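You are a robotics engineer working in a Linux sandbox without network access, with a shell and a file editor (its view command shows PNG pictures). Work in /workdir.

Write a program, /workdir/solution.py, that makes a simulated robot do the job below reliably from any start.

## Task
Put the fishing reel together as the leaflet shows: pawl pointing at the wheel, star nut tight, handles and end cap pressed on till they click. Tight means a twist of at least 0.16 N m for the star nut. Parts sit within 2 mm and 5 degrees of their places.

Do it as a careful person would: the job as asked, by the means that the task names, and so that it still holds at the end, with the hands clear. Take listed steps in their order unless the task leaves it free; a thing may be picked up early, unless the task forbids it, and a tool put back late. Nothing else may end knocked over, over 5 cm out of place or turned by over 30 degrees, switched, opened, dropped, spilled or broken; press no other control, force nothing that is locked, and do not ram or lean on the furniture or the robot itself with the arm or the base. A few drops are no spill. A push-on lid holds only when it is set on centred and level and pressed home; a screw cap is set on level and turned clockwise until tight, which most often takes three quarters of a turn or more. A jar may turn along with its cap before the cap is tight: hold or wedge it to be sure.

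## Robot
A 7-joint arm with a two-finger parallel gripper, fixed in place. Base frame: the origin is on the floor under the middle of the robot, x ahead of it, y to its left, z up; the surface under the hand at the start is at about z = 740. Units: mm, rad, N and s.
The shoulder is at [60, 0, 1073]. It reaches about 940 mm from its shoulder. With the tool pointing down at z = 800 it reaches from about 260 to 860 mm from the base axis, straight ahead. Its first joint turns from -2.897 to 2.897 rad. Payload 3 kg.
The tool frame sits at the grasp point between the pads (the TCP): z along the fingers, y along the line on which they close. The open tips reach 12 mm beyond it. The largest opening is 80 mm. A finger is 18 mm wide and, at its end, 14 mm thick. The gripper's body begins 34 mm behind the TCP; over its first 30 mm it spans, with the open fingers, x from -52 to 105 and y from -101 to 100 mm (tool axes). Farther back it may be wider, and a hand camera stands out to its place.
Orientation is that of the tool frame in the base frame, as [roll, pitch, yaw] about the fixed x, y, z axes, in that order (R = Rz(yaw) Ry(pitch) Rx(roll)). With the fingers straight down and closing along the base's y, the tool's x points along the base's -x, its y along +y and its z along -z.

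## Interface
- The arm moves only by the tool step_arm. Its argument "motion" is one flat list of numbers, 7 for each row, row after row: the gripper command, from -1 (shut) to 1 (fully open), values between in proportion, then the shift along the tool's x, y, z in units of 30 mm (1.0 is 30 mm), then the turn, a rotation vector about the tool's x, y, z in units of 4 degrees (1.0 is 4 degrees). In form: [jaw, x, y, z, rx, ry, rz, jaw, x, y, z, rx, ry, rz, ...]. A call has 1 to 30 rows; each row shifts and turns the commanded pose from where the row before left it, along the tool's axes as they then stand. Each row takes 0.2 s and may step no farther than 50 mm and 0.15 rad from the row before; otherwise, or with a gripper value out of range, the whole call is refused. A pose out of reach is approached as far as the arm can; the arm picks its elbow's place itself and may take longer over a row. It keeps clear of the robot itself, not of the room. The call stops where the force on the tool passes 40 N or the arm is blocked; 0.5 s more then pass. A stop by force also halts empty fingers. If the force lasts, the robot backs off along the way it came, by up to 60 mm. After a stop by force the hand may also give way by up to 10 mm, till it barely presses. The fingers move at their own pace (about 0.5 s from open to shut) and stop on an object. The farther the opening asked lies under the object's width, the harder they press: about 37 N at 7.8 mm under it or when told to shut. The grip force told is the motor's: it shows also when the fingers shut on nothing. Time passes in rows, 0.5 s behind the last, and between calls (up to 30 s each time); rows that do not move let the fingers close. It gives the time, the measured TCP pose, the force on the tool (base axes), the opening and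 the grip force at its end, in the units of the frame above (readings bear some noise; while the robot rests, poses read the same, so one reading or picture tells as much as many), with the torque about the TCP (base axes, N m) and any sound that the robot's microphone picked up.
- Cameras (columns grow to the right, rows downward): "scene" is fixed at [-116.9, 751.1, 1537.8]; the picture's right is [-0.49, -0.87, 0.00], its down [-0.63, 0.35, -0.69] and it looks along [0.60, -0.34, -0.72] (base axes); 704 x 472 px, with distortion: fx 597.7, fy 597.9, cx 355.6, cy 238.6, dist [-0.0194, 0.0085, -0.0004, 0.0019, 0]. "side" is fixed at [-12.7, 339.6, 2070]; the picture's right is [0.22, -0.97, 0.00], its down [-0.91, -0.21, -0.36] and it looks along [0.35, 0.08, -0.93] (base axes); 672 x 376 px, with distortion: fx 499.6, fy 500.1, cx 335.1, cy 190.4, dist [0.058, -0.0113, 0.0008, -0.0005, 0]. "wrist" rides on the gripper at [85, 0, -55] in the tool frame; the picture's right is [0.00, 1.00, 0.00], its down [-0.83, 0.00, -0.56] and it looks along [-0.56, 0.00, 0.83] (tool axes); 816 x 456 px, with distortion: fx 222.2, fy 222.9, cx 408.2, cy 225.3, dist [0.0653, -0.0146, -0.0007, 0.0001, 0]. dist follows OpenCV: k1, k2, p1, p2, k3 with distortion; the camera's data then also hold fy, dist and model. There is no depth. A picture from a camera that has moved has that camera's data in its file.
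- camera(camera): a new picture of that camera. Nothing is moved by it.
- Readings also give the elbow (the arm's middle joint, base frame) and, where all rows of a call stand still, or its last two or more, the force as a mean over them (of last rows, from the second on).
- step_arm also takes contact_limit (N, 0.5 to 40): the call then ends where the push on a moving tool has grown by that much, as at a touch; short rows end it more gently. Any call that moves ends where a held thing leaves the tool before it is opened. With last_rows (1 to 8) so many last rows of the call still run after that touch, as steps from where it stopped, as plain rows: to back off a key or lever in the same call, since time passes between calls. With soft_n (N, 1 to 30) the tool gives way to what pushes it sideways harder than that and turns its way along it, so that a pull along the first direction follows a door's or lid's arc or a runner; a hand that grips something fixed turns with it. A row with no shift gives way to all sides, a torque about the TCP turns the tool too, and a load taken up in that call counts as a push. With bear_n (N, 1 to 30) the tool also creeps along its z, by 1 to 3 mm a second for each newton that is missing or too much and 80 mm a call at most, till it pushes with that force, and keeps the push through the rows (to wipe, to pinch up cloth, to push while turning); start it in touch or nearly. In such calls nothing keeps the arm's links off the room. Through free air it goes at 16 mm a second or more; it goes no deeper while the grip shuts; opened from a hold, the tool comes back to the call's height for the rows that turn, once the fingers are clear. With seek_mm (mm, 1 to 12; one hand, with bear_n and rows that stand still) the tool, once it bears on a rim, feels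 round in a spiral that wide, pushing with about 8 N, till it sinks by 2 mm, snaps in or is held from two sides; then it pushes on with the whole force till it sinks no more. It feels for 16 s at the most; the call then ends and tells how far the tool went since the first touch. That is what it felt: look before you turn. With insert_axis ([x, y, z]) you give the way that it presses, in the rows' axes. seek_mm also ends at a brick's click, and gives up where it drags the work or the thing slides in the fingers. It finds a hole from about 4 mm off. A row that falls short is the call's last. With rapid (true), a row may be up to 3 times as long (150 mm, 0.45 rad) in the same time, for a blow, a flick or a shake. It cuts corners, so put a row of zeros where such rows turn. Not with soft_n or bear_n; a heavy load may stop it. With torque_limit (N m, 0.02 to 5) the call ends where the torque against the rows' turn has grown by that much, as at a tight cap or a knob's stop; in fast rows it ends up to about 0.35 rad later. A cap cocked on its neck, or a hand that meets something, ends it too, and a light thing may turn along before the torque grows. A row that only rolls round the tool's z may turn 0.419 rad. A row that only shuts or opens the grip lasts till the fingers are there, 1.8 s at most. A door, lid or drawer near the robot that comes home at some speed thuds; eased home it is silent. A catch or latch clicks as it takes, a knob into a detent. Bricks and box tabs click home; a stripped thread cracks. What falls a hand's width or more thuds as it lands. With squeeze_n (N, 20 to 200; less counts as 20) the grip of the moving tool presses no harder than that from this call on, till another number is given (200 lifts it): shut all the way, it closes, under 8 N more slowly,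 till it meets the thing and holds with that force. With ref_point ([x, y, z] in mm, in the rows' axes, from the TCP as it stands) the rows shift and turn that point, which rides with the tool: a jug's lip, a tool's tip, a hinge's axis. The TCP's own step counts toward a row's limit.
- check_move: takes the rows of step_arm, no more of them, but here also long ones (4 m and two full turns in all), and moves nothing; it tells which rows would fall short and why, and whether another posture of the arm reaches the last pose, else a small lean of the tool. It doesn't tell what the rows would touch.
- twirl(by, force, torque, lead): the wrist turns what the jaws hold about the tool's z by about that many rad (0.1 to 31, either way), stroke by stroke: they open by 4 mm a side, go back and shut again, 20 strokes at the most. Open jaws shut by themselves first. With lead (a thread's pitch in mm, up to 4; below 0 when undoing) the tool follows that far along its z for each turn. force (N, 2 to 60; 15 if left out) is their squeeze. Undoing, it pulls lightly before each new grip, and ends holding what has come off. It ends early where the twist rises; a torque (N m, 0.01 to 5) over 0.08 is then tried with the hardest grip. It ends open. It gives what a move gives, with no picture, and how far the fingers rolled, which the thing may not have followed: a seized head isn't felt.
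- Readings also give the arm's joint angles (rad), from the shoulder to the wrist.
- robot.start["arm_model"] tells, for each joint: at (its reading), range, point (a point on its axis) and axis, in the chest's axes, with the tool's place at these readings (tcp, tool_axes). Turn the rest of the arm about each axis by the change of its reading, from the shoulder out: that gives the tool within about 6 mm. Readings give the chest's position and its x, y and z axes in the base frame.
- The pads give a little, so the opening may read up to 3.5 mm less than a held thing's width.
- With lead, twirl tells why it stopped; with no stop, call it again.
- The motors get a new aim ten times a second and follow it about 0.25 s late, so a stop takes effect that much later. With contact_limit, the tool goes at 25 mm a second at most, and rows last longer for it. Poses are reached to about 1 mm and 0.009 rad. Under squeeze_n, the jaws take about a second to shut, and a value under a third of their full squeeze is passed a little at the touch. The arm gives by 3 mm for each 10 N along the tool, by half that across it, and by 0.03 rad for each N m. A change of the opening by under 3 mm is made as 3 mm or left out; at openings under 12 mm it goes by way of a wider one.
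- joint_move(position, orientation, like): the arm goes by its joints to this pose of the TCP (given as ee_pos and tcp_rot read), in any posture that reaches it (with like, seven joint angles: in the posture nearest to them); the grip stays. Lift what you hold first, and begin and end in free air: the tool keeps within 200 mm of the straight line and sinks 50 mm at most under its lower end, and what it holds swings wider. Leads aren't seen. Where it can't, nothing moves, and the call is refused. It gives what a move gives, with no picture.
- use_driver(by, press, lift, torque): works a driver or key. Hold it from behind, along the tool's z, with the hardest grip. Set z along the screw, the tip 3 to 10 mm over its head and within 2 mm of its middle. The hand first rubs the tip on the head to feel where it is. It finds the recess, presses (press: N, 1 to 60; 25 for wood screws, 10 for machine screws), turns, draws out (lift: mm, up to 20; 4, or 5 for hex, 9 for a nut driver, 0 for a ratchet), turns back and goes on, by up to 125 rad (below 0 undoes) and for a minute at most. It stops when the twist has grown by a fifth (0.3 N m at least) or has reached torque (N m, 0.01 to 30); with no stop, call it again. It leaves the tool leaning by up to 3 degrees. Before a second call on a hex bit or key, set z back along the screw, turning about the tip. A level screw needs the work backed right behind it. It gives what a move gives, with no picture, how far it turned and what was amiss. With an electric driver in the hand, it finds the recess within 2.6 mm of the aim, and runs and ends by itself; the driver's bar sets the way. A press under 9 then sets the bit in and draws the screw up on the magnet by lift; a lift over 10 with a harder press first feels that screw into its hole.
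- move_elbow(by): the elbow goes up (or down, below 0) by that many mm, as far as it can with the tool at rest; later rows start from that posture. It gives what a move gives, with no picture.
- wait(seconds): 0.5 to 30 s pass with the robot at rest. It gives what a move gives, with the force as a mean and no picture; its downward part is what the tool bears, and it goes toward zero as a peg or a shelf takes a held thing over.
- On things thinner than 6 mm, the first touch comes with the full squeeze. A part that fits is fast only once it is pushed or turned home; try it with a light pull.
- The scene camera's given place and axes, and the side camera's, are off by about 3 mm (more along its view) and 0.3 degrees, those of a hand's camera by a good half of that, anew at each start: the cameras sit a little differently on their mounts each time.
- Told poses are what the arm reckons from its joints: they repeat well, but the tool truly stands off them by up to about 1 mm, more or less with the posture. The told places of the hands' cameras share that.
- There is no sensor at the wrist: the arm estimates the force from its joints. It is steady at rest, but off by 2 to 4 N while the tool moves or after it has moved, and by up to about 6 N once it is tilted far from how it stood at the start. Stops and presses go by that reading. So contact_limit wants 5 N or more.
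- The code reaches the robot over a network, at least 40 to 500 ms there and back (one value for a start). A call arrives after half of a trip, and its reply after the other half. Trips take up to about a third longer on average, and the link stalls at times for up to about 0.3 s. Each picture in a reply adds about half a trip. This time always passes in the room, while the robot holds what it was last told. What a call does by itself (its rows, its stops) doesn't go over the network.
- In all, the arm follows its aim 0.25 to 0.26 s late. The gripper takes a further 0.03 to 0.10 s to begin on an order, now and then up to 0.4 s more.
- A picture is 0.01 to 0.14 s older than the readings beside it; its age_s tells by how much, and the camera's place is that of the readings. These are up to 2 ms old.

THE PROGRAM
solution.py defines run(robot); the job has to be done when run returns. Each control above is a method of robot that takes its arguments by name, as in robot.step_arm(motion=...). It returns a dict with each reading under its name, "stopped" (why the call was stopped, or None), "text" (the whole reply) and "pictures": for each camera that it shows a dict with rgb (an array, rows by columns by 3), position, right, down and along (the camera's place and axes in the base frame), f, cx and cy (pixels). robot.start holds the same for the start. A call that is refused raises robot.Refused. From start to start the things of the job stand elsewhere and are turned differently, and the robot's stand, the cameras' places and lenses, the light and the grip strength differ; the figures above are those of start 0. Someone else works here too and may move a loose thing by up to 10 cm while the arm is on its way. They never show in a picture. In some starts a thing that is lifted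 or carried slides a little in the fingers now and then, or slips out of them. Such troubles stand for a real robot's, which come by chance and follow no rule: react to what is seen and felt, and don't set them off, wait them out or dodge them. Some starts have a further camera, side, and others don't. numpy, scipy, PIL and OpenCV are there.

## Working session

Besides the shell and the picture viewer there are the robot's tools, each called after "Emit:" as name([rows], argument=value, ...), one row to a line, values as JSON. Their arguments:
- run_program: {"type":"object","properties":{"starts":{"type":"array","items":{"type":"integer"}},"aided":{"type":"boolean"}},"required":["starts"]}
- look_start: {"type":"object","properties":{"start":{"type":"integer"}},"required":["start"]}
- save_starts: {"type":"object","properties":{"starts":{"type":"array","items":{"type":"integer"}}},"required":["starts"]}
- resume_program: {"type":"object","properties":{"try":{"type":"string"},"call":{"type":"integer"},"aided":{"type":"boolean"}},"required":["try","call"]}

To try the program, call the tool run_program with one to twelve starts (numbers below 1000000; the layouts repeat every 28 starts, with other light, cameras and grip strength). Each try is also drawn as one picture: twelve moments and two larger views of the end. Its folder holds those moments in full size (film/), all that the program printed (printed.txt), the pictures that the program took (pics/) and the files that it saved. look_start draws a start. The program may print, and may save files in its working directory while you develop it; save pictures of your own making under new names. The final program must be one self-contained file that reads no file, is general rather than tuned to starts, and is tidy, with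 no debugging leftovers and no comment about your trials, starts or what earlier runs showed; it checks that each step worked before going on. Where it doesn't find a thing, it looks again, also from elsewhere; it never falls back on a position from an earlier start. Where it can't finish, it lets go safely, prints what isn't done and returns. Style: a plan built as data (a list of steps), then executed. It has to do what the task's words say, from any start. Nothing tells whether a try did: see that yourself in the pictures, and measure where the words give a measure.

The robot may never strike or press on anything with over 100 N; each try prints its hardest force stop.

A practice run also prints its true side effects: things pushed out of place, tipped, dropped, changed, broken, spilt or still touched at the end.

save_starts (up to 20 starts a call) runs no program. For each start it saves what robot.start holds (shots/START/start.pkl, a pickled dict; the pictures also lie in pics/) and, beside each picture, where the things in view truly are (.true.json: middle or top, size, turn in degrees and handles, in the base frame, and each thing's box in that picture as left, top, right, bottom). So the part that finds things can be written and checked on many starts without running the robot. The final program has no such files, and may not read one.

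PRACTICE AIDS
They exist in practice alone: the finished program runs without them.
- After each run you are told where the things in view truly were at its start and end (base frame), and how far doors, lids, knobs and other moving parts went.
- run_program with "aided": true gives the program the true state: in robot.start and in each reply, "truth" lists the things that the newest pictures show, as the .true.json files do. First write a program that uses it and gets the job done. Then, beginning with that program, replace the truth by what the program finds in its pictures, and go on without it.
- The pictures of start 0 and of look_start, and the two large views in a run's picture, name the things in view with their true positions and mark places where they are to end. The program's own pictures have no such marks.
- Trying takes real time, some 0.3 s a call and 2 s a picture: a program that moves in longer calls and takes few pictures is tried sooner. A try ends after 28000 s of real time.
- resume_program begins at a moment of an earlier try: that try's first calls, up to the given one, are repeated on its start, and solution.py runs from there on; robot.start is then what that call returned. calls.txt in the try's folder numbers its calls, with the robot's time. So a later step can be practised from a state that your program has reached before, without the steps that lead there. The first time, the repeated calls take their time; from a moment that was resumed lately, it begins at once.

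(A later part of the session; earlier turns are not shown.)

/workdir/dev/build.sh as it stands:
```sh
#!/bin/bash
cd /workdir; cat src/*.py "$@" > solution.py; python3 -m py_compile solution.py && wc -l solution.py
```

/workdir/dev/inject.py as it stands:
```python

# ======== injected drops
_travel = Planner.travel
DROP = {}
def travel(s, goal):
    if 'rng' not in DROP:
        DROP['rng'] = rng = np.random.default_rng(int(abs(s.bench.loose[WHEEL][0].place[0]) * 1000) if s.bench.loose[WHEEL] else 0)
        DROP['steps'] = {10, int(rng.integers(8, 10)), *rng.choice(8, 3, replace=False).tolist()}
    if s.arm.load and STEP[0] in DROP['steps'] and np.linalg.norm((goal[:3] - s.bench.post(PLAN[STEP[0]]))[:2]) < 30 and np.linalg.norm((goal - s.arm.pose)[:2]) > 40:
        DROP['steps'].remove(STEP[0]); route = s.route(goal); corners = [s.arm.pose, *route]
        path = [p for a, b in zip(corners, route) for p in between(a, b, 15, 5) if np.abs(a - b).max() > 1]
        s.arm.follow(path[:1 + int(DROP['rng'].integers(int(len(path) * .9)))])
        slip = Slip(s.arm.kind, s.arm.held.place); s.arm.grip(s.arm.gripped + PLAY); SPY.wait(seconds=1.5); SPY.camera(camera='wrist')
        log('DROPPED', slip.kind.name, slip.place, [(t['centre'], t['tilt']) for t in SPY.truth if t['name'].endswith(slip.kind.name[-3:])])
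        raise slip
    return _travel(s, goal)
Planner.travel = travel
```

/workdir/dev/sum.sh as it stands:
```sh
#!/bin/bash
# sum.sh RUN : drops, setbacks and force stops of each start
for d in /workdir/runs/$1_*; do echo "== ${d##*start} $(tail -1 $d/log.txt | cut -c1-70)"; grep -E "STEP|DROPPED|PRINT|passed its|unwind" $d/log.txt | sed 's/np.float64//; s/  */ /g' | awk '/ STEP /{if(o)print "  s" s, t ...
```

Emit:
run_program(starts=[143,144,145,146,147,148,149,150,151,152,153,154], aided=false)

```text
start 143: the program ran to its end; ended at 665 s after 381 calls; force stops 0; side effects: none; picture: runs/049_start143/film.png
truly, at the start (base frame, mm): toothed click wheel middle [566.0, 31.0, 745.0], turned 7.0 degrees; ball bearing middle [740.0, 240.0, 759.0], turned -90.0 degrees; wooden spool middle [756.0, -323.0, 763.0], turned 166.0 degrees; ball bearing middle [740.0, 140.0, 759.0], turned -90.0 degrees; leather drag washer middle [746.0, 195.0, 757.0], turned -101.0 degrees; black drag collar middle [562.0, 130.0, 744.0], turned -153.0 degrees; red pawl middle [500.0, 43.0, 746.0], turned 41.0 degrees; star nut middle [361.0, 62.0, 746.0], turned 89.0 degrees; brass end cap middle [434.0, -184.0, 749.0], turned 21.0 degrees; cream handle middle [521.0, -292.0, 751.0], turned -142.0 degrees; cream handle middle [611.0, -357.0, 751.0], turned 102.0 degrees
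truly, at the end (base frame, mm): toothed click wheel middle [700.0, -30.0, 785.0], turned -9.0 degrees; ball bearing middle [700.0, -30.0, 839.0], turned -120.0 degrees; wooden spool middle [700.0, -30.0, 818.0], turned -89.0 degrees; ball bearing middle [700.0, -30.0, 794.0], turned -107.0 degrees; leather drag washer middle [700.0, -29.0, 845.0], turned 162.0 degrees; black drag collar middle [700.0, -29.0, 851.0], turned -153.0 degrees; red pawl middle [700.0, -64.0, 782.0], turned -89.0 degrees; star nut middle [700.0, -30.0, 863.0], turned 60.0 degrees; brass end cap middle [700.0, -30.0, 880.0], turned 25.0 degrees; cream handle middle [701.0, -84.0, 840.0], turned -113.0 degrees; cream handle middle [699.0, 24.0, 840.0], turned 121.0 degrees
The reel is put together.
clock 664.5 real 805 cpu 51

start 144: the program ran to its end; ended at 796 s after 429 calls; force stops 0; side effects: none; picture: runs/049_start144/film.png
truly, at the start (base frame, mm): toothed click wheel middle [340.0, 649.0, 745.0], turned -111.0 degrees; ball bearing middle [354.0, 764.0, 759.0], turned -45.0 degrees; wooden spool middle [697.0, 450.0, 763.0], turned -59.0 degrees; ball bearing middle [424.0, 693.0, 759.0], turned -45.0 degrees; leather drag washer middle [397.0, 734.0, 757.0], turned -41.0 degrees; black drag collar middle [342.0, 471.0, 744.0], turned 96.0 degrees; red pawl middle [278.0, 437.0, 746.0], turned 71.0 degrees; star nut middle [253.0, 808.0, 746.0], turned 146.0 degrees; brass end cap middle [566.0, 338.0, 749.0], turned 167.0 degrees; cream handle middle [482.0, 247.0, 751.0], turned 77.0 degrees; cream handle middle [614.0, 366.0, 751.0], turned 128.0 degrees
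truly, at the end (base frame, mm): toothed click wheel middle [516.0, 544.0, 785.0], turned -129.0 degrees; ball bearing middle [516.0, 545.0, 839.0], turned -54.0 degrees; wooden spool middle [517.0, 545.0, 818.0], turned -45.0 degrees; ball bearing middle [517.0, 545.0, 794.0], turned -55.0 degrees; leather drag washer middle [516.0, 545.0, 845.0], turned -50.0 degrees; black drag collar middle [516.0, 545.0, 851.0], turned 102.0 degrees; red pawl middle [541.0, 520.0, 782.0], turned -45.0 degrees; star nut middle [516.0, 544.0, 863.0], turned 107.0 degrees; brass end cap middle [516.0, 544.0, 880.0], turned 177.0 degrees; cream handle middle [479.0, 583.0, 840.0], turned 158.0 degrees; cream handle middle [555.0, 506.0, 840.0], turned -79.0 degrees
The reel is put together.
clock 795.6 real 938 cpu 58

start 145: the program ran to its end; ended at 848 s after 398 calls; force stops 0; side effects: none; picture: runs/049_start145/film.png
truly, at the start (base frame, mm): toothed click wheel middle [712.0, 249.0, 745.0], turned -58.0 degrees; ball bearing middle [790.0, 390.0, 759.0], turned -90.0 degrees; wooden spool middle [783.0, -123.0, 763.0], turned -175.0 degrees; ball bearing middle [790.0, 290.0, 759.0], turned -90.0 degrees; leather drag washer middle [790.0, 340.0, 757.0], turned -90.0 degrees; black drag collar middle [610.0, 175.0, 744.0], turned 147.0 degrees; red pawl middle [577.0, 258.0, 746.0], turned -164.0 degrees; star nut middle [617.0, 316.0, 746.0], turned -18.0 degrees; brass end cap middle [583.0, -6.0, 749.0], turned 164.0 degrees; cream handle middle [627.0, -19.0, 751.0], turned -106.0 degrees; cream handle middle [479.0, -52.0, 751.0], turned -136.0 degrees
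truly, at the end (base frame, mm): toothed click wheel middle [750.0, 120.0, 785.0], turned -87.0 degrees; ball bearing middle [750.0, 120.0, 794.0], turned -110.0 degrees; wooden spool middle [750.0, 120.0, 818.0], turned -89.0 degrees; ball bearing middle [750.0, 120.0, 839.0], turned -112.0 degrees; leather drag washer middle [750.0, 121.0, 844.0], turned -96.0 degrees; black drag collar middle [750.0, 120.0, 851.0], turned 156.0 degrees; red pawl middle [750.0, 86.0, 782.0], turned -89.0 degrees; star nut middle [750.0, 120.0, 862.0], turned -49.0 degrees; brass end cap middle [750.0, 120.0, 880.0], turned 174.0 degrees; cream handle middle [751.0, 66.0, 840.0], turned -143.0 degrees; cream handle middle [749.0, 174.0, 840.0], turned 120.0 degrees
The reel is put together.
clock 847.9 real 988 cpu 50

start 146: the program ran to its end; ended at 724 s after 386 calls; force stops 0; side effects: none; picture: runs/049_start146/film.png
truly, at the start (base frame, mm): toothed click wheel middle [420.0, 573.0, 745.0], turned 75.0 degrees; ball bearing middle [424.0, 693.0, 759.0], turned -45.0 degrees; wooden spool middle [725.0, 328.0, 763.0], turned 126.0 degrees; ball bearing middle [495.0, 622.0, 759.0], turned -45.0 degrees; leather drag washer middle [472.0, 663.0, 757.0], turned -43.0 degrees; black drag collar middle [341.0, 625.0, 744.0], turned 9.0 degrees; red pawl middle [432.0, 289.0, 746.0], turned -110.0 degrees; star nut middle [291.0, 416.0, 746.0], turned 5.0 degrees; brass end cap middle [507.0, 359.0, 749.0], turned 166.0 degrees; cream handle middle [553.0, 188.0, 751.0], turned -106.0 degrees; cream handle middle [615.0, 211.0, 751.0], turned 96.0 degrees
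truly, at the end (base frame, mm): toothed click wheel middle [587.0, 473.0, 785.0], turned 65.0 degrees; ball bearing middle [587.0, 474.0, 794.0], turned -66.0 degrees; wooden spool middle [587.0, 474.0, 817.0], turned 135.0 degrees; ball bearing middle [587.0, 474.0, 839.0], turned -84.0 degrees; leather drag washer middle [587.0, 473.0, 845.0], turned -142.0 degrees; black drag collar middle [587.0, 474.0, 851.0], turned -14.0 degrees; red pawl middle [612.0, 449.0, 782.0], turned -44.0 degrees; star nut middle [587.0, 474.0, 862.0], turned -20.0 degrees; brass end cap middle [587.0, 474.0, 880.0], turned 160.0 degrees; cream handle middle [549.0, 512.0, 840.0], turned 172.0 degrees; cream handle middle [625.0, 436.0, 840.0], turned -82.0 degrees
The reel is put together.
clock 723.9 real 879 cpu 52

start 147: the program ran to its end; ended at 938 s after 507 calls; force stops 0; side effects: none; picture: runs/049_start147/film.png
truly, at the start (base frame, mm): toothed click wheel middle [505.0, 292.0, 745.0], turned -128.0 degrees; ball bearing middle [690.0, 390.0, 759.0], turned -90.0 degrees; wooden spool middle [382.0, 97.0, 763.0], turned -165.0 degrees; ball bearing middle [690.0, 290.0, 759.0], turned -90.0 degrees; leather drag washer middle [694.0, 342.0, 757.0], turned -91.0 degrees; black drag collar middle [572.0, 448.0, 744.0], turned 72.0 degrees; red pawl middle [413.0, 265.0, 746.0], turned 153.0 degrees; star nut middle [413.0, 448.0, 746.0], turned -64.0 degrees; brass end cap middle [513.0, -28.0, 749.0], turned -14.0 degrees; cream handle middle [541.0, -177.0, 751.0], turned -9.0 degrees; cream handle middle [658.0, -159.0, 751.0], turned -18.0 degrees
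truly, at the end (base frame, mm): toothed click wheel middle [650.0, 120.0, 785.0], turned -151.0 degrees; ball bearing middle [650.0, 120.0, 794.0], turned -61.0 degrees; wooden spool middle [650.0, 120.0, 818.0], turned -91.0 degrees; ball bearing middle [650.0, 120.0, 839.0], turned -102.0 degrees; leather drag washer middle [650.0, 120.0, 845.0], turned -95.0 degrees; black drag collar middle [650.0, 120.0, 851.0], turned 54.0 degrees; red pawl middle [650.0, 85.0, 782.0], turned -90.0 degrees; star nut middle [650.0, 120.0, 863.0], turned -109.0 degrees; brass end cap middle [650.0, 120.0, 880.0], turned -5.0 degrees; cream handle middle [651.0, 174.0, 840.0], turned 132.0 degrees; cream handle middle [649.0, 66.0, 840.0], turned 37.0 degrees
The reel is put together.
clock 937.4 real 1022 cpu 83

start 148: the program ran to its end; ended at 913 s after 515 calls; force stops 0; side effects: none; picture: runs/049_start148/film.png
truly, at the start (base frame, mm): toothed click wheel middle [457.0, 555.0, 745.0], turned -169.0 degrees; ball bearing middle [424.0, 693.0, 759.0], turned -45.0 degrees; wooden spool middle [767.0, 353.0, 763.0], turned 82.0 degrees; ball bearing middle [495.0, 622.0, 759.0], turned -45.0 degrees; leather drag washer middle [461.0, 661.0, 757.0], turned -47.0 degrees; black drag collar middle [355.0, 699.0, 744.0], turned 169.0 degrees; red pawl middle [277.0, 493.0, 746.0], turned 64.0 degrees; star nut middle [363.0, 480.0, 746.0], turned 128.0 degrees; brass end cap middle [497.0, 240.0, 749.0], turned 84.0 degrees; cream handle middle [431.0, 307.0, 751.0], turned 99.0 degrees; cream handle middle [618.0, 288.0, 751.0], turned 60.0 degrees
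truly, at the end (base frame, mm): toothed click wheel middle [587.0, 474.0, 785.0], turned 173.0 degrees; ball bearing middle [587.0, 474.0, 839.0], turned -79.0 degrees; wooden spool middle [587.0, 473.0, 818.0], turned 134.0 degrees; ball bearing middle [587.0, 473.0, 794.0], turned -67.0 degrees; leather drag washer middle [587.0, 474.0, 845.0], turned -64.0 degrees; black drag collar middle [587.0, 474.0, 852.0], turned 179.0 degrees; red pawl middle [612.0, 449.0, 782.0], turned -44.0 degrees; star nut middle [587.0, 474.0, 863.0], turned 101.0 degrees; brass end cap middle [587.0, 474.0, 880.0], turned 78.0 degrees; cream handle middle [550.0, 512.0, 840.0], turned 159.0 degrees; cream handle middle [625.0, 435.0, 840.0], turned -105.0 degrees
The reel is put together.
clock 912.6 real 1042 cpu 70

start 149: the program ran to its end; ended at 799 s after 388 calls; force stops 0; side effects: none; picture: runs/049_start149/film.png
truly, at the start (base frame, mm): toothed click wheel middle [521.0, 114.0, 745.0], turned -42.0 degrees; ball bearing middle [740.0, 290.0, 759.0], turned -90.0 degrees; wooden spool middle [739.0, -163.0, 763.0], turned -3.0 degrees; ball bearing middle [740.0, 190.0, 759.0], turned -90.0 degrees; leather drag washer middle [749.0, 238.0, 757.0], turned -81.0 degrees; black drag collar middle [673.0, 364.0, 744.0], turned 145.0 degrees; red pawl middle [457.0, 120.0, 746.0], turned 30.0 degrees; star nut middle [483.0, 197.0, 746.0], turned -103.0 degrees; brass end cap middle [614.0, -94.0, 749.0], turned -114.0 degrees; cream handle middle [478.0, -31.0, 751.0], turned 166.0 degrees; cream handle middle [582.0, -248.0, 751.0], turned 86.0 degrees
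truly, at the end (base frame, mm): toothed click wheel middle [700.0, 20.0, 785.0], turned -47.0 degrees; ball bearing middle [700.0, 21.0, 839.0], turned -93.0 degrees; wooden spool middle [700.0, 20.0, 818.0], turned -92.0 degrees; leather drag washer middle [700.0, 21.0, 845.0], turned -87.0 degrees; black drag collar middle [700.0, 21.0, 851.0], turned 123.0 degrees; red pawl middle [700.0, -14.0, 782.0], turned -88.0 degrees; star nut middle [700.0, 20.0, 862.0], turned -110.0 degrees; brass end cap middle [700.0, 20.0, 880.0], turned -163.0 degrees; cream handle middle [698.0, -34.0, 840.0], turned -122.0 degrees; cream handle middle [702.0, 74.0, 840.0], turned 118.0 degrees
The reel is put together.
clock 798.9 real 924 cpu 55

start 150: the program ran to its end; ended at 723 s after 408 calls; force stops 0; side effects: none; picture: runs/049_start150/film.png
truly, at the start (base frame, mm): toothed click wheel middle [311.0, 676.0, 745.0], turned 19.0 degrees; ball bearing middle [318.0, 799.0, 759.0], turned -45.0 degrees; wooden spool middle [709.0, 411.0, 763.0], turned 17.0 degrees; ball bearing middle [389.0, 728.0, 759.0], turned -45.0 degrees; leather drag washer middle [357.0, 766.0, 757.0], turned -42.0 degrees; black drag collar middle [253.0, 750.0, 744.0], turned 61.0 degrees; red pawl middle [319.0, 611.0, 746.0], turned 44.0 degrees; star nut middle [229.0, 625.0, 746.0], turned 27.0 degrees; brass end cap middle [573.0, 478.0, 749.0], turned -123.0 degrees; cream handle middle [496.0, 359.0, 751.0], turned 140.0 degrees; cream handle middle [551.0, 274.0, 751.0], turned -158.0 degrees
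truly, at the end (base frame, mm): toothed click wheel middle [481.0, 580.0, 785.0], turned -6.0 degrees; ball bearing middle [481.0, 580.0, 794.0], turned -74.0 degrees; wooden spool middle [481.0, 580.0, 818.0], turned -45.0 degrees; ball bearing middle [481.0, 580.0, 839.0], turned -71.0 degrees; leather drag washer middle [480.0, 580.0, 845.0], turned -54.0 degrees; black drag collar middle [480.0, 580.0, 852.0], turned 35.0 degrees; red pawl middle [506.0, 556.0, 782.0], turned -47.0 degrees; star nut middle [481.0, 580.0, 863.0], turned -10.0 degrees; brass end cap middle [481.0, 580.0, 880.0], turned 166.0 degrees; cream handle middle [443.0, 618.0, 840.0], turned 69.0 degrees; cream handle middle [520.0, 542.0, 840.0], turned -79.0 degrees
The reel is put together.
clock 723.2 real 875 cpu 56

start 151: the program ran to its end; ended at 854 s after 486 calls; force stops 1, the hardest at 40 N; side effects: none; picture: runs/049_start151/film.png
truly, at the start (base frame, mm): toothed click wheel middle [484.0, 104.0, 745.0], turned -102.0 degrees; ball bearing middle [690.0, 290.0, 759.0], turned -90.0 degrees; wooden spool middle [580.0, -294.0, 763.0], turned -16.0 degrees; ball bearing middle [690.0, 190.0, 759.0], turned -90.0 degrees; leather drag washer middle [695.0, 246.0, 756.0], turned -90.0 degrees; black drag collar middle [521.0, 182.0, 744.0], turned 43.0 degrees; red pawl middle [385.0, 191.0, 746.0], turned 38.0 degrees; star nut middle [477.0, 310.0, 746.0], turned -147.0 degrees; brass end cap middle [649.0, -104.0, 749.0], turned 133.0 degrees; cream handle middle [526.0, -157.0, 751.0], turned -52.0 degrees; cream handle middle [442.0, -306.0, 751.0], turned 22.0 degrees
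truly, at the end (base frame, mm): toothed click wheel middle [650.0, 20.0, 785.0], turned -106.0 degrees; ball bearing middle [650.0, 20.0, 794.0], turned -111.0 degrees; wooden spool middle [650.0, 20.0, 817.0], turned -90.0 degrees; ball bearing middle [651.0, 20.0, 839.0], turned -32.0 degrees; leather drag washer middle [650.0, 21.0, 845.0], turned -172.0 degrees; black drag collar middle [650.0, 21.0, 851.0], turned 35.0 degrees; red pawl middle [650.0, -15.0, 782.0], turned -91.0 degrees; star nut middle [650.0, 20.0, 863.0], turned -169.0 degrees; brass end cap middle [650.0, 20.0, 880.0], turned 18.0 degrees; cream handle middle [650.0, 74.0, 840.0], turned 110.0 degrees; cream handle middle [650.0, -34.0, 840.0], turned -143.0 degrees
The reel is put together.
clock 854.1 real 1054 cpu 78

start 152: the program ran to its end; ended at 839 s after 420 calls; force stops 0; side effects: none; picture: runs/049_start152/film.png
truly, at the start (base frame, mm): toothed click wheel middle [651.0, 227.0, 745.0], turned 49.0 degrees; ball bearing middle [740.0, 290.0, 759.0], turned -90.0 degrees; wooden spool middle [704.0, -322.0, 763.0], turned 95.0 degrees; ball bearing middle [740.0, 190.0, 759.0], turned -90.0 degrees; leather drag washer middle [754.0, 245.0, 757.0], turned -84.0 degrees; black drag collar middle [824.0, 97.0, 744.0], turned -89.0 degrees; red pawl middle [573.0, 80.0, 746.0], turned 158.0 degrees; star nut middle [474.0, 265.0, 746.0], turned 32.0 degrees; brass end cap middle [660.0, -177.0, 749.0], turned -70.0 degrees; cream handle middle [600.0, -200.0, 751.0], turned 100.0 degrees; cream handle middle [462.0, -247.0, 751.0], turned 19.0 degrees
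truly, at the end (base frame, mm): toothed click wheel middle [700.0, 21.0, 785.0], turned 29.0 degrees; ball bearing middle [700.0, 20.0, 839.0], turned -93.0 degrees; wooden spool middle [700.0, 20.0, 818.0], turned 90.0 degrees; ball bearing middle [700.0, 20.0, 794.0], turned -93.0 degrees; leather drag washer middle [700.0, 21.0, 845.0], turned -159.0 degrees; black drag collar middle [700.0, 21.0, 851.0], turned -92.0 degrees; red pawl middle [701.0, -15.0, 782.0], turned -90.0 degrees; star nut middle [700.0, 20.0, 863.0], turned 10.0 degrees; brass end cap middle [700.0, 20.0, 880.0], turned -64.0 degrees; cream handle middle [700.0, 74.0, 840.0], turned 120.0 degrees; cream handle middle [700.0, -34.0, 840.0], turned -146.0 degrees
The reel is put together.
clock 838.5 real 961 cpu 58

start 153: the program ran to its end; ended at 834 s after 415 calls; force stops 0; side effects: none; picture: runs/049_start153/film.png
truly, at the start (base frame, mm): toothed click wheel middle [627.0, 135.0, 745.0], turned -171.0 degrees; ball bearing middle [690.0, 240.0, 759.0], turned -90.0 degrees; wooden spool middle [684.0, -317.0, 763.0], turned -165.0 degrees; ball bearing middle [690.0, 140.0, 759.0], turned -90.0 degrees; leather drag washer middle [701.0, 189.0, 757.0], turned -90.0 degrees; black drag collar middle [502.0, 94.0, 744.0], turned 6.0 degrees; red pawl middle [568.0, 113.0, 746.0], turned 86.0 degrees; star nut middle [586.0, 288.0, 746.0], turned -32.0 degrees; brass end cap middle [522.0, -193.0, 749.0], turned -125.0 degrees; cream handle middle [543.0, -306.0, 751.0], turned 22.0 degrees; cream handle middle [450.0, -284.0, 751.0], turned 100.0 degrees
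truly, at the end (base frame, mm): toothed click wheel middle [651.0, -30.0, 785.0], turned 175.0 degrees; ball bearing middle [650.0, -30.0, 794.0], turned -120.0 degrees; wooden spool middle [650.0, -30.0, 817.0], turned -92.0 degrees; ball bearing middle [650.0, -30.0, 839.0], turned -125.0 degrees; leather drag washer middle [650.0, -30.0, 845.0], turned -108.0 degrees; black drag collar middle [650.0, -29.0, 851.0], turned 3.0 degrees; red pawl middle [650.0, -65.0, 782.0], turned -88.0 degrees; star nut middle [650.0, -30.0, 863.0], turned -60.0 degrees; brass end cap middle [650.0, -30.0, 880.0], turned -120.0 degrees; cream handle middle [648.0, -84.0, 840.0], turned -148.0 degrees; cream handle middle [652.0, 24.0, 840.0], turned 121.0 degrees
The reel is put together.
clock 834.3 real 1005 cpu 55

start 154: the program ran to its end; ended at 691 s after 380 calls; force stops 0; side effects: none; picture: runs/049_start154/film.png
truly, at the start (base frame, mm): toothed click wheel middle [584.0, 219.0, 745.0], turned -81.0 degrees; ball bearing middle [740.0, 340.0, 759.0], turned -90.0 degrees; wooden spool middle [644.0, -309.0, 763.0], turned -23.0 degrees; ball bearing middle [740.0, 240.0, 759.0], turned -90.0 degrees; leather drag washer middle [740.0, 290.0, 757.0], turned -90.0 degrees; black drag collar middle [668.0, 234.0, 744.0], turned 158.0 degrees; red pawl middle [512.0, 232.0, 746.0], turned 119.0 degrees; star nut middle [650.0, 482.0, 746.0], turned 131.0 degrees; brass end cap middle [694.0, -81.0, 749.0], turned 56.0 degrees; cream handle middle [582.0, -15.0, 751.0], turned 159.0 degrees; cream handle middle [605.0, -154.0, 751.0], turned -49.0 degrees
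truly, at the end (base frame, mm): toothed click wheel middle [700.0, 70.0, 785.0], turned -100.0 degrees; ball bearing middle [700.0, 70.0, 794.0], turned -110.0 degrees; wooden spool middle [700.0, 70.0, 818.0], turned 89.0 degrees; ball bearing middle [700.0, 70.0, 838.0], turned -112.0 degrees; leather drag washer middle [700.0, 70.0, 844.0], turned -100.0 degrees; black drag collar middle [700.0, 70.0, 851.0], turned -173.0 degrees; red pawl middle [700.0, 36.0, 782.0], turned -90.0 degrees; star nut middle [700.0, 70.0, 862.0], turned 130.0 degrees; brass end cap middle [700.0, 70.0, 880.0], turned 5.0 degrees; cream handle middle [699.0, 16.0, 840.0], turned -97.0 degrees; cream handle middle [701.0, 124.0, 839.0], turned 124.0 degrees
The reel is put together.
clock 691.3 real 848 cpu 56
```

```bash
cd /workdir && cp -r src dev/src_049; sed -i 's#/slipped out|put together|Not done/{next}#/put together|Not done/{next}#' dev/sum.sh; dev/sum.sh 049; grep -h -B7 -A6 "passed its" runs/049_start151/log.txt | cut -c1-170; grep -h "inspect" runs/049_start149/log.txt | cut -c1-100 | head -8
```

```text
== 143 381 p64 664s PRINT The reel is put together.
== 144 429 p70 796s PRINT The reel is put together.
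== 145 398 p64 848s PRINT The reel is put together.
== 146 386 p66 724s PRINT The reel is put together.
  s1 77s-111s  UNWIND;
== 147 507 p89 937s PRINT The reel is put together.
  s0 25s-94s  click wheel slipped ou;
  s2 127s-212s  UNWIND;
  s8 614s-762s  handle slipped out of ;
  s9 762s-892s  handle slipped out of ;
== 148 515 p79 913s PRINT The reel is put together.
  s3 207s-262s  spool slipped out of t;
  s8 660s-769s  UNWIND;
== 149 388 p65 799s PRINT The reel is put together.
== 150 408 p65 723s PRINT The reel is put together.
== 151 486 p77 854s PRINT The reel is put together.
  s4 231s-282s  FORCE;
  s10 732s-854s  end cap slipped out of;
== 152 420 p68 838s PRINT The reel is put together.
== 153 415 p64 834s PRINT The reel is put together.
== 154 380 p64 691s PRINT The reel is put together.
187 p30 276s    step_ [650.9  20.9 862.8] F [-8.9 -2.3 24.4] w 15.1   
188 p30 277s    step_ [651.   20.8 860.7] F [-8.3 -1.8 24.3] w 15.1   
189 p30 278s    step_ [650.8  21.  858.7] F [-7.7 -2.8 24.7] w 15.1   
190 p30 279s    step_ [650.9  20.8 856.6] F [-7.6 -1.8 24.6] w 15.1   
191 p30 280s    step_ [650.7  20.8 855. ] F [-8.9 -1.8 24.7] w 15.1   
192 p30 280s    step_ [650.8  21.  854.2] F [-10.1  -2.   27.4] w 15.1   
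193 p30 281s    step_ [650.7  21.1 854.2] F [-11.9  -2.   31.8] w 15.1   
194 p30 282s    step_ [650.2  21.3 854.4] F [-0.7 -1.2  2. ] w 15.1 stopped in row 2: the force on the tool passed its limit at 40 N (the readings are from after the stop
194 p30 282s   pressed -0.8
194 p30 282s STEP 5 washer on the spindle
195 p30 282s   plan grasp [696.1 246.9 761.   -0.    0. ] (True,)
197 p31 286s   measure washer 1 0.9 [695.5 247.2 755.7] lean 25
198 p31 286s   plan grasp [695.3 250.6 767.1  92.3 -17.3] (True,)
200 p32 291s   measure washer 1 0.84 [694.9 247.5 755.4] lean 24
 45 p11 80s   inspect 0.58 0.7 [700.5  19.6 785.7] lean 1
 66 p15 119s   inspect 0.67 0.6 [701.1 -15.3 782.1] lean 0
 96 p20 172s   inspect 0.92 85.5 [700.8  20.4 879.5] lean 1
146 p24 253s   inspect 0.7 1.0 [700.6  20.1 818.5] lean 1
169 p28 297s   inspect 0.92 41.1 [700.4  20.  880.1] lean 2
206 p32 352s   inspect 0.73 -0.7 [700.1  19.3 844.3] lean 1
227 p36 386s   inspect 0.76 -1.0 [700.1  19.3 850.5] lean 0
248 p40 417s   inspect 0.88 9.7 [700.2  19.9 872.2] lean 1
```

```bash
cd /workdir && grep -h "unwind\|unwound" runs/049_*/log.txt | cut -c1-150; dev/build.sh dev/debug.py dev/inject.py
```

```text
 60 p14 95s   unwind [ 376.4  245.9 1109.9   33.4   -0.1] [0.009, -0.576, 0.565, 2.442, 0.316, 1.22, -0.197]
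 61 p14 97s   unwound [ 375.9  248.1 1109.    33.2   -0.1] [0.63, -0.476, 0.033, 2.45, 0.014, 1.169, 0.073]
 80 p17 134s   unwind [ 446.3   55.  1109.1    7.     0.1] [0.871, -0.646, -0.621, 2.468, -0.386, 1.248, 0.356]
 81 p17 136s   unwound [ 446.5   54.6 1110.2    7.    -0. ] [0.119, -0.515, 0.019, 2.48, 0.009, 1.176, 0.01]
366 p51 713s   unwind [ 423.3  154.2 1110.2   20.5   -0.1] [0.194, -0.51, 0.185, 2.468, 0.096, 1.178, -0.04]
367 p51 714s   unwound [ 422.6  154.1 1110.2   20.    -0.1] [0.394, -0.503, 0.009, 2.47, 0.002, 1.175, 0.052]
1983 solution.py
```

Emit:
run_program(starts=[155,156,157,158,159,160,161,162,163,164,165,166], aided=true)

```text
start 155: the program ran to its end; ended at 973 s after 582 calls; force stops 0; side effects: none; picture: runs/050_start155/film.png
truly, at the start (base frame, mm): toothed click wheel middle [670.0, 74.0, 745.0], turned 36.0 degrees; ball bearing middle [740.0, 190.0, 759.0], turned -90.0 degrees; wooden spool middle [823.0, -419.0, 763.0], turned 44.0 degrees; ball bearing middle [740.0, 90.0, 759.0], turned -90.0 degrees; leather drag washer middle [740.0, 140.0, 757.0], turned -90.0 degrees; black drag collar middle [557.0, -75.0, 744.0], turned -69.0 degrees; red pawl middle [585.0, 70.0, 746.0], turned 90.0 degrees; star nut middle [475.0, 154.0, 746.0], turned 102.0 degrees; brass end cap middle [539.0, -172.0, 749.0], turned 95.0 degrees; cream handle middle [475.0, -125.0, 751.0], turned 177.0 degrees; cream handle middle [619.0, -373.0, 751.0], turned -50.0 degrees
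truly, at the end (base frame, mm): toothed click wheel middle [700.0, -80.0, 785.0], turned 116.0 degrees; ball bearing middle [700.0, -80.0, 839.0], turned 50.0 degrees; wooden spool middle [700.0, -80.0, 818.0], turned -90.0 degrees; ball bearing middle [700.0, -80.0, 794.0], turned -89.0 degrees; leather drag washer middle [700.0, -80.0, 845.0], turned -89.0 degrees; black drag collar middle [700.0, -80.0, 851.0], turned -68.0 degrees; red pawl middle [700.0, -115.0, 782.0], turned -90.0 degrees; star nut middle [700.0, -80.0, 863.0], turned 110.0 degrees; brass end cap middle [700.0, -80.0, 880.0], turned 99.0 degrees; cream handle middle [701.0, -134.0, 840.0], turned -102.0 degrees; cream handle middle [700.0, -26.0, 840.0], turned -34.0 degrees
The reel is put together.
clock 973.3 real 1192 cpu 104

start 156: the program ran to its end; ended at 1251 s after 618 calls; force stops 0; side effects: none; picture: runs/050_start156/film.png
truly, at the start (base frame, mm): toothed click wheel middle [392.0, 453.0, 745.0], turned 148.0 degrees; ball bearing middle [429.0, 688.0, 758.0], turned -46.0 degrees; wooden spool middle [781.0, 274.0, 763.0], turned 63.0 degrees; ball bearing middle [495.0, 622.0, 759.0], turned -45.0 degrees; leather drag washer middle [463.0, 660.0, 757.0], turned -46.0 degrees; black drag collar middle [385.0, 598.0, 744.0], turned -163.0 degrees; red pawl middle [475.0, 425.0, 746.0], turned 114.0 degrees; star nut middle [295.0, 429.0, 746.0], turned 59.0 degrees; brass end cap middle [646.0, 240.0, 749.0], turned -43.0 degrees; cream handle middle [666.0, 180.0, 751.0], turned -59.0 degrees; cream handle middle [547.0, 152.0, 751.0], turned 107.0 degrees
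truly, at the end (base frame, mm): toothed click wheel middle [587.0, 474.0, 785.0], turned 161.0 degrees; ball bearing middle [587.0, 474.0, 839.0], turned -49.0 degrees; wooden spool middle [587.0, 473.0, 818.0], turned 133.0 degrees; ball bearing middle [587.0, 474.0, 794.0], turned -47.0 degrees; leather drag washer middle [586.0, 474.0, 845.0], turned -65.0 degrees; black drag collar middle [587.0, 474.0, 851.0], turned -164.0 degrees; red pawl middle [612.0, 449.0, 782.0], turned -46.0 degrees; star nut middle [587.0, 474.0, 863.0], turned 40.0 degrees; brass end cap middle [587.0, 474.0, 880.0], turned -43.0 degrees; cream handle middle [551.0, 513.0, 840.0], turned -177.0 degrees; cream handle middle [624.0, 434.0, 840.0], turned -85.0 degrees
The reel is put together.
clock 1251.0 real 1438 cpu 123

start 157: the program ran to its end; ended at 1816 s after 879 calls; force stops 2, the hardest at 40 N; side effects: none; picture: runs/050_start157/film.png
truly, at the start (base frame, mm): toothed click wheel middle [565.0, 138.0, 745.0], turned 146.0 degrees; ball bearing middle [690.0, 290.0, 759.0], turned -90.0 degrees; wooden spool middle [396.0, -61.0, 763.0], turned -169.0 degrees; ball bearing middle [690.0, 190.0, 759.0], turned -90.0 degrees; leather drag washer middle [695.0, 246.0, 756.0], turned -86.0 degrees; black drag collar middle [521.0, 50.0, 744.0], turned 30.0 degrees; red pawl middle [486.0, 184.0, 746.0], turned -114.0 degrees; star nut middle [384.0, 94.0, 746.0], turned 7.0 degrees; brass end cap middle [527.0, -2.0, 749.0], turned 179.0 degrees; cream handle middle [631.0, -133.0, 751.0], turned 44.0 degrees; cream handle middle [702.0, -270.0, 751.0], turned -136.0 degrees
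truly, at the end (base frame, mm): toothed click wheel middle [650.0, 20.0, 785.0], turned 66.0 degrees; ball bearing middle [650.0, 20.0, 794.0], turned -95.0 degrees; wooden spool middle [650.0, 20.0, 818.0], turned -92.0 degrees; ball bearing middle [650.0, 20.0, 839.0], turned -170.0 degrees; leather drag washer middle [650.0, 20.0, 845.0], turned -77.0 degrees; black drag collar middle [650.0, 20.0, 851.0], turned 122.0 degrees; red pawl middle [650.0, -15.0, 782.0], turned -88.0 degrees; star nut middle [650.0, 20.0, 863.0], turned 5.0 degrees; brass end cap middle [650.0, 20.0, 880.0], turned 174.0 degrees; cream handle middle [652.0, 74.0, 840.0], turned -98.0 degrees; cream handle middle [649.0, -34.0, 840.0], turned 30.0 degrees
The reel is put together.
clock 1815.8 real 1862 cpu 238

start 158: the program ran to its end; ended at 1058 s after 544 calls; force stops 0; side effects: none; picture: runs/050_start158/film.png
truly, at the start (base frame, mm): toothed click wheel middle [514.0, 133.0, 745.0], turned 12.0 degrees; ball bearing middle [690.0, 240.0, 759.0], turned -90.0 degrees; wooden spool middle [610.0, -228.0, 763.0], turned -175.0 degrees; ball bearing middle [690.0, 140.0, 759.0], turned -90.0 degrees; leather drag washer middle [696.0, 191.0, 757.0], turned -84.0 degrees; black drag collar middle [520.0, 324.0, 744.0], turned 118.0 degrees; red pawl middle [514.0, 58.0, 746.0], turned 125.0 degrees; star nut middle [594.0, 253.0, 746.0], turned -118.0 degrees; brass end cap middle [486.0, -20.0, 749.0], turned -88.0 degrees; cream handle middle [470.0, -185.0, 751.0], turned 175.0 degrees; cream handle middle [487.0, -317.0, 751.0], turned -40.0 degrees
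truly, at the end (base frame, mm): toothed click wheel middle [651.0, -30.0, 785.0], turned -1.0 degrees; ball bearing middle [650.0, -30.0, 794.0], turned -133.0 degrees; wooden spool middle [650.0, -30.0, 817.0], turned -90.0 degrees; ball bearing middle [650.0, -30.0, 839.0], turned -122.0 degrees; leather drag washer middle [650.0, -29.0, 845.0], turned -101.0 degrees; black drag collar middle [650.0, -29.0, 851.0], turned -60.0 degrees; red pawl middle [650.0, -64.0, 782.0], turned -91.0 degrees; star nut middle [650.0, -30.0, 862.0], turned -120.0 degrees; brass end cap middle [650.0, -30.0, 880.0], turned -89.0 degrees; cream handle middle [650.0, -84.0, 840.0], turned -119.0 degrees; cream handle middle [651.0, 24.0, 840.0], turned 143.0 degrees
The reel is put together.
clock 1057.9 real 1312 cpu 140

start 159: the program ran to its end; ended at 868 s after 471 calls; force stops 0; side effects: none; picture: runs/050_start159/film.png
truly, at the start (base frame, mm): toothed click wheel middle [423.0, 573.0, 745.0], turned -63.0 degrees; ball bearing middle [389.0, 728.0, 759.0], turned -45.0 degrees; wooden spool middle [720.0, 357.0, 763.0], turned -28.0 degrees; ball bearing middle [460.0, 658.0, 759.0], turned -45.0 degrees; leather drag washer middle [424.0, 693.0, 757.0], turned -45.0 degrees; black drag collar middle [257.0, 464.0, 744.0], turned -160.0 degrees; red pawl middle [369.0, 451.0, 746.0], turned 70.0 degrees; star nut middle [329.0, 594.0, 746.0], turned -75.0 degrees; brass end cap middle [432.0, 257.0, 749.0], turned -142.0 degrees; cream handle middle [612.0, 235.0, 751.0], turned -72.0 degrees; cream handle middle [635.0, 162.0, 751.0], turned -68.0 degrees
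truly, at the end (base frame, mm): toothed click wheel middle [552.0, 509.0, 785.0], turned -113.0 degrees; ball bearing middle [552.0, 509.0, 839.0], turned -55.0 degrees; wooden spool middle [552.0, 509.0, 818.0], turned -47.0 degrees; ball bearing middle [552.0, 509.0, 794.0], turned -75.0 degrees; leather drag washer middle [552.0, 510.0, 845.0], turned -60.0 degrees; black drag collar middle [551.0, 509.0, 851.0], turned -170.0 degrees; red pawl middle [577.0, 485.0, 782.0], turned -46.0 degrees; star nut middle [552.0, 509.0, 862.0], turned -80.0 degrees; brass end cap middle [552.0, 509.0, 880.0], turned -128.0 degrees; cream handle middle [589.0, 470.0, 840.0], turned -94.0 degrees; cream handle middle [515.0, 548.0, 840.0], turned 171.0 degrees
The reel is put together.
clock 868.0 real 999 cpu 74

start 160: the program ran to its end; ended at 1614 s after 810 calls; force stops 0; side effects: none; picture: runs/050_start160/film.png
truly, at the start (base frame, mm): toothed click wheel middle [329.0, 514.0, 745.0], turned 25.0 degrees; ball bearing middle [389.0, 728.0, 759.0], turned -45.0 degrees; wooden spool middle [727.0, 417.0, 763.0], turned 48.0 degrees; ball bearing middle [460.0, 658.0, 759.0], turned -45.0 degrees; leather drag washer middle [424.0, 693.0, 757.0], turned -45.0 degrees; black drag collar middle [489.0, 708.0, 744.0], turned -26.0 degrees; red pawl middle [358.0, 420.0, 746.0], turned -59.0 degrees; star nut middle [175.0, 629.0, 746.0], turned 175.0 degrees; brass end cap middle [427.0, 370.0, 749.0], turned -158.0 degrees; cream handle middle [537.0, 342.0, 751.0], turned -161.0 degrees; cream handle middle [575.0, 271.0, 751.0], turned -68.0 degrees
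truly, at the end (base frame, mm): toothed click wheel middle [552.0, 509.0, 785.0], turned 11.0 degrees; ball bearing middle [552.0, 509.0, 839.0], turned -57.0 degrees; wooden spool middle [552.0, 509.0, 818.0], turned 135.0 degrees; ball bearing middle [552.0, 509.0, 794.0], turned -72.0 degrees; leather drag washer middle [551.0, 509.0, 845.0], turned -55.0 degrees; black drag collar middle [552.0, 509.0, 851.0], turned -32.0 degrees; red pawl middle [576.0, 484.0, 782.0], turned -45.0 degrees; star nut middle [552.0, 509.0, 862.0], turned 170.0 degrees; brass end cap middle [552.0, 509.0, 880.0], turned -149.0 degrees; cream handle middle [514.0, 547.0, 840.0], turned 119.0 degrees; cream handle middle [590.0, 471.0, 840.0], turned -80.0 degrees
The reel is put together.
clock 1614.2 real 1786 cpu 270

start 161: the program ran to its end; ended at 1627 s after 688 calls; force stops 1, the hardest at 43 N; side effects: none; picture: runs/050_start161/film.png
truly, at the start (base frame, mm): toothed click wheel middle [295.0, 583.0, 745.0], turned 164.0 degrees; ball bearing middle [318.0, 799.0, 759.0], turned -45.0 degrees; wooden spool middle [710.0, 396.0, 763.0], turned -35.0 degrees; ball bearing middle [389.0, 728.0, 759.0], turned -45.0 degrees; leather drag washer middle [355.0, 768.0, 757.0], turned -51.0 degrees; black drag collar middle [276.0, 670.0, 744.0], turned -125.0 degrees; red pawl middle [265.0, 489.0, 746.0], turned -180.0 degrees; star nut middle [127.0, 790.0, 746.0], turned 104.0 degrees; brass end cap middle [464.0, 428.0, 749.0], turned 130.0 degrees; cream handle middle [481.0, 364.0, 751.0], turned 50.0 degrees; cream handle middle [630.0, 269.0, 751.0], turned -70.0 degrees
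truly, at the end (base frame, mm): toothed click wheel middle [481.0, 580.0, 785.0], turned 135.0 degrees; ball bearing middle [481.0, 580.0, 838.0], turned 65.0 degrees; wooden spool middle [481.0, 580.0, 817.0], turned -45.0 degrees; ball bearing middle [481.0, 580.0, 794.0], turned -56.0 degrees; leather drag washer middle [481.0, 579.0, 844.0], turned -61.0 degrees; black drag collar middle [481.0, 580.0, 850.0], turned -136.0 degrees; red pawl middle [505.0, 556.0, 782.0], turned -45.0 degrees; star nut middle [481.0, 580.0, 863.0], turned 170.0 degrees; brass end cap middle [464.0, 428.0, 749.0], turned 130.0 degrees; cream handle middle [346.0, 268.0, 751.0], turned -70.0 degrees; cream handle middle [630.0, 269.0, 751.0], turned -70.0 degrees
Not done: handle on the right pin, handle on the left pin, end cap on the spindle
clock 1627.1 real 2290 cpu 980

start 162: the program ran to its end; ended at 1149 s after 565 calls; force stops 0; side effects: none; picture: runs/050_start162/film.png
truly, at the start (base frame, mm): toothed click wheel middle [533.0, 104.0, 745.0], turned -62.0 degrees; ball bearing middle [690.0, 240.0, 759.0], turned -90.0 degrees; wooden spool middle [771.0, -357.0, 763.0], turned 96.0 degrees; ball bearing middle [690.0, 148.0, 758.0], turned -94.0 degrees; leather drag washer middle [698.0, 195.0, 757.0], turned -100.0 degrees; black drag collar middle [445.0, 194.0, 744.0], turned -69.0 degrees; red pawl middle [607.0, 161.0, 746.0], turned 133.0 degrees; star nut middle [494.0, 262.0, 746.0], turned -111.0 degrees; brass end cap middle [457.0, -165.0, 749.0], turned 65.0 degrees; cream handle middle [557.0, -157.0, 751.0], turned -81.0 degrees; cream handle middle [428.0, -243.0, 751.0], turned 175.0 degrees
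truly, at the end (base frame, mm): toothed click wheel middle [650.0, -30.0, 785.0], turned -122.0 degrees; ball bearing middle [650.0, -30.0, 794.0], turned -138.0 degrees; wooden spool middle [650.0, -30.0, 818.0], turned 89.0 degrees; ball bearing middle [650.0, -30.0, 838.0], turned -144.0 degrees; leather drag washer middle [649.0, -30.0, 844.0], turned -59.0 degrees; black drag collar middle [650.0, -30.0, 851.0], turned -84.0 degrees; red pawl middle [650.0, -64.0, 782.0], turned -90.0 degrees; star nut middle [650.0, -30.0, 862.0], turned -120.0 degrees; brass end cap middle [650.0, -30.0, 880.0], turned 43.0 degrees; cream handle middle [651.0, 24.0, 839.0], turned 64.0 degrees; cream handle middle [649.0, -84.0, 840.0], turned -121.0 degrees; reel leaflet middle [868.0, -35.0, 873.0], turned -94.0 degrees
The reel is put together.
clock 1149.2 real 1325 cpu 147

start 163: the program ran to its end; ended at 1300 s after 656 calls; force stops 0; side effects: rl knob0 on the floor; picture: runs/050_start163/film.png
truly, at the start (base frame, mm): toothed click wheel middle [792.0, 26.0, 745.0], turned -129.0 degrees; ball bearing middle [740.0, 190.0, 759.0], turned -90.0 degrees; wooden spool middle [698.0, -315.0, 763.0], turned -63.0 degrees; ball bearing middle [740.0, 90.0, 759.0], turned -90.0 degrees; leather drag washer middle [740.0, 140.0, 757.0], turned -90.0 degrees; black drag collar middle [571.0, -102.0, 744.0], turned 75.0 degrees; red pawl middle [604.0, 94.0, 746.0], turned 111.0 degrees; star nut middle [643.0, 194.0, 746.0], turned 24.0 degrees; brass end cap middle [561.0, -262.0, 749.0], turned -123.0 degrees; cream handle middle [499.0, -288.0, 751.0], turned 7.0 degrees; cream handle middle [556.0, -443.0, 751.0], turned 12.0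 degrees
truly, at the end (base frame, mm): toothed click wheel middle [700.0, -80.0, 785.0], turned -122.0 degrees; ball bearing middle [700.0, -80.0, 838.0], turned -105.0 degrees; wooden spool middle [700.0, -80.0, 818.0], turned -88.0 degrees; ball bearing middle [700.0, -80.0, 794.0], turned -90.0 degrees; leather drag washer middle [699.0, -80.0, 844.0], turned -9.0 degrees; black drag collar middle [700.0, -80.0, 851.0], turned 61.0 degrees; red pawl middle [700.0, -115.0, 782.0], turned -89.0 degrees; star nut middle [700.0, -80.0, 862.0], turned 50.0 degrees; brass end cap middle [561.0, -262.0, 749.0], turned -123.0 degrees; cream handle middle [251.0, -43.0, 16.0], turned -7.0 degrees; cream handle middle [702.0, -135.0, 838.0], turned -97.0 degrees; reel leaflet middle [939.0, -148.0, 873.0], turned -89.0 degrees
Not done: handle on the left pin, end cap on the spindle
clock 1197.7 real 1503 cpu 255

start 164: the program ran to its end; ended at 164 s after 106 calls; force stops 0; side effects: none; picture: runs/050_start164/film.png
truly, at the start (base frame, mm): toothed click wheel middle [530.0, -358.0, 745.0], turned -96.0 degrees; ball bearing middle [658.0, -318.0, 759.0], turned -135.0 degrees; wooden spool middle [298.0, -682.0, 763.0], turned -9.0 degrees; ball bearing middle [587.0, -389.0, 759.0], turned -135.0 degrees; leather drag washer middle [631.0, -366.0, 757.0], turned -138.0 degrees; black drag collar middle [284.0, -325.0, 744.0], turned -141.0 degrees; red pawl middle [400.0, -317.0, 746.0], turned 118.0 degrees; star nut middle [520.0, -198.0, 746.0], turned -71.0 degrees; brass end cap middle [203.0, -364.0, 749.0], turned 126.0 degrees; cream handle middle [153.0, -448.0, 751.0], turned 96.0 degrees; cream handle middle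 [110.0, -581.0, 751.0], turned -11.0 degrees
truly, at the end (base frame, mm): toothed click wheel middle [438.0, -481.0, 785.0], turned -125.0 degrees; ball bearing middle [658.0, -318.0, 759.0], turned -135.0 degrees; wooden spool middle [298.0, -682.0, 763.0], turned -9.0 degrees; ball bearing middle [587.0, -389.0, 759.0], turned -135.0 degrees; leather drag washer middle [631.0, -366.0, 757.0], turned -138.0 degrees; black drag collar middle [284.0, -325.0, 744.0], turned -141.0 degrees; red pawl middle [394.0, -247.0, 746.0], turned -31.0 degrees; star nut middle [520.0, -198.0, 746.0], turned -71.0 degrees; brass end cap middle [203.0, -364.0, 749.0], turned 126.0 degrees; cream handle middle [153.0, -448.0, 751.0], turned 96.0 degrees; cream handle middle [110.0, -581.0, 751.0], turned -11.0 degrees
Not done: pawl on the pawl pin, bearing on the spindle, spool on the spindle, bearing on the spindle, washer on the spindle, collar on the spindle, star nut on the spindle, handle on the right pin, handle on the left pin, end cap on the spindle
clock 164.2 real 219 cpu 26

start 165: the program ran to its end; ended at 1004 s after 539 calls; force stops 0; side effects: none; picture: runs/050_start165/film.png
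truly, at the start (base frame, mm): toothed click wheel middle [611.0, 124.0, 745.0], turned -95.0 degrees; ball bearing middle [690.0, 240.0, 759.0], turned -90.0 degrees; wooden spool middle [698.0, -227.0, 763.0], turned -175.0 degrees; ball bearing middle [690.0, 140.0, 759.0], turned -90.0 degrees; leather drag washer middle [690.0, 190.0, 757.0], turned -90.0 degrees; black drag collar middle [650.0, 341.0, 744.0], turned 88.0 degrees; red pawl middle [490.0, -15.0, 746.0], turned -68.0 degrees; star nut middle [369.0, 224.0, 746.0], turned -47.0 degrees; brass end cap middle [476.0, -138.0, 749.0], turned 139.0 degrees; cream handle middle [403.0, -134.0, 751.0], turned -40.0 degrees; cream handle middle [427.0, -275.0, 751.0], turned -170.0 degrees
truly, at the end (base frame, mm): toothed click wheel middle [650.0, -30.0, 785.0], turned 40.0 degrees; ball bearing middle [650.0, -30.0, 839.0], turned -121.0 degrees; wooden spool middle [650.0, -30.0, 818.0], turned -90.0 degrees; ball bearing middle [650.0, -30.0, 794.0], turned -90.0 degrees; leather drag washer middle [650.0, -30.0, 845.0], turned -105.0 degrees; black drag collar middle [650.0, -30.0, 851.0], turned 73.0 degrees; red pawl middle [650.0, -65.0, 782.0], turned -89.0 degrees; star nut middle [650.0, -30.0, 863.0], turned -60.0 degrees; brass end cap middle [650.0, -30.0, 880.0], turned 144.0 degrees; cream handle middle [650.0, -84.0, 840.0], turned -107.0 degrees; cream handle middle [651.0, 24.0, 839.0], turned 132.0 degrees
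The reel is put together.
clock 1003.4 real 1156 cpu 87

start 166: the program ran to its end; ended at 1142 s after 685 calls; force stops 0; side effects: none; picture: runs/050_start166/film.png
truly, at the start (base frame, mm): toothed click wheel middle [465.0, 531.0, 745.0], turned -79.0 degrees; ball bearing middle [424.0, 693.0, 759.0], turned -45.0 degrees; wooden spool middle [816.0, 270.0, 763.0], turned -15.0 degrees; ball bearing middle [495.0, 622.0, 759.0], turned -45.0 degrees; leather drag washer middle [462.0, 669.0, 756.0], turned -46.0 degrees; black drag collar middle [396.0, 477.0, 744.0], turned -149.0 degrees; red pawl middle [245.0, 520.0, 746.0], turned -137.0 degrees; star nut middle [339.0, 564.0, 746.0], turned -14.0 degrees; brass end cap middle [608.0, 267.0, 749.0], turned -26.0 degrees; cream handle middle [667.0, 340.0, 751.0], turned 132.0 degrees; cream handle middle [597.0, 129.0, 751.0], turned 138.0 degrees
truly, at the end (base frame, mm): toothed click wheel middle [587.0, 474.0, 785.0], turned -165.0 degrees; ball bearing middle [587.0, 474.0, 839.0], turned -50.0 degrees; wooden spool middle [587.0, 474.0, 818.0], turned -44.0 degrees; ball bearing middle [587.0, 474.0, 794.0], turned -65.0 degrees; leather drag washer middle [586.0, 474.0, 845.0], turned -125.0 degrees; black drag collar middle [586.0, 474.0, 851.0], turned 137.0 degrees; red pawl middle [611.0, 449.0, 782.0], turned -46.0 degrees; star nut middle [587.0, 474.0, 863.0], turned -20.0 degrees; brass end cap middle [587.0, 474.0, 880.0], turned -25.0 degrees; cream handle middle [626.0, 437.0, 840.0], turned -67.0 degrees; cream handle middle [548.0, 511.0, 840.0], turned -120.0 degrees
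The reel is put together.
clock 1142.4 real 1315 cpu 155
```

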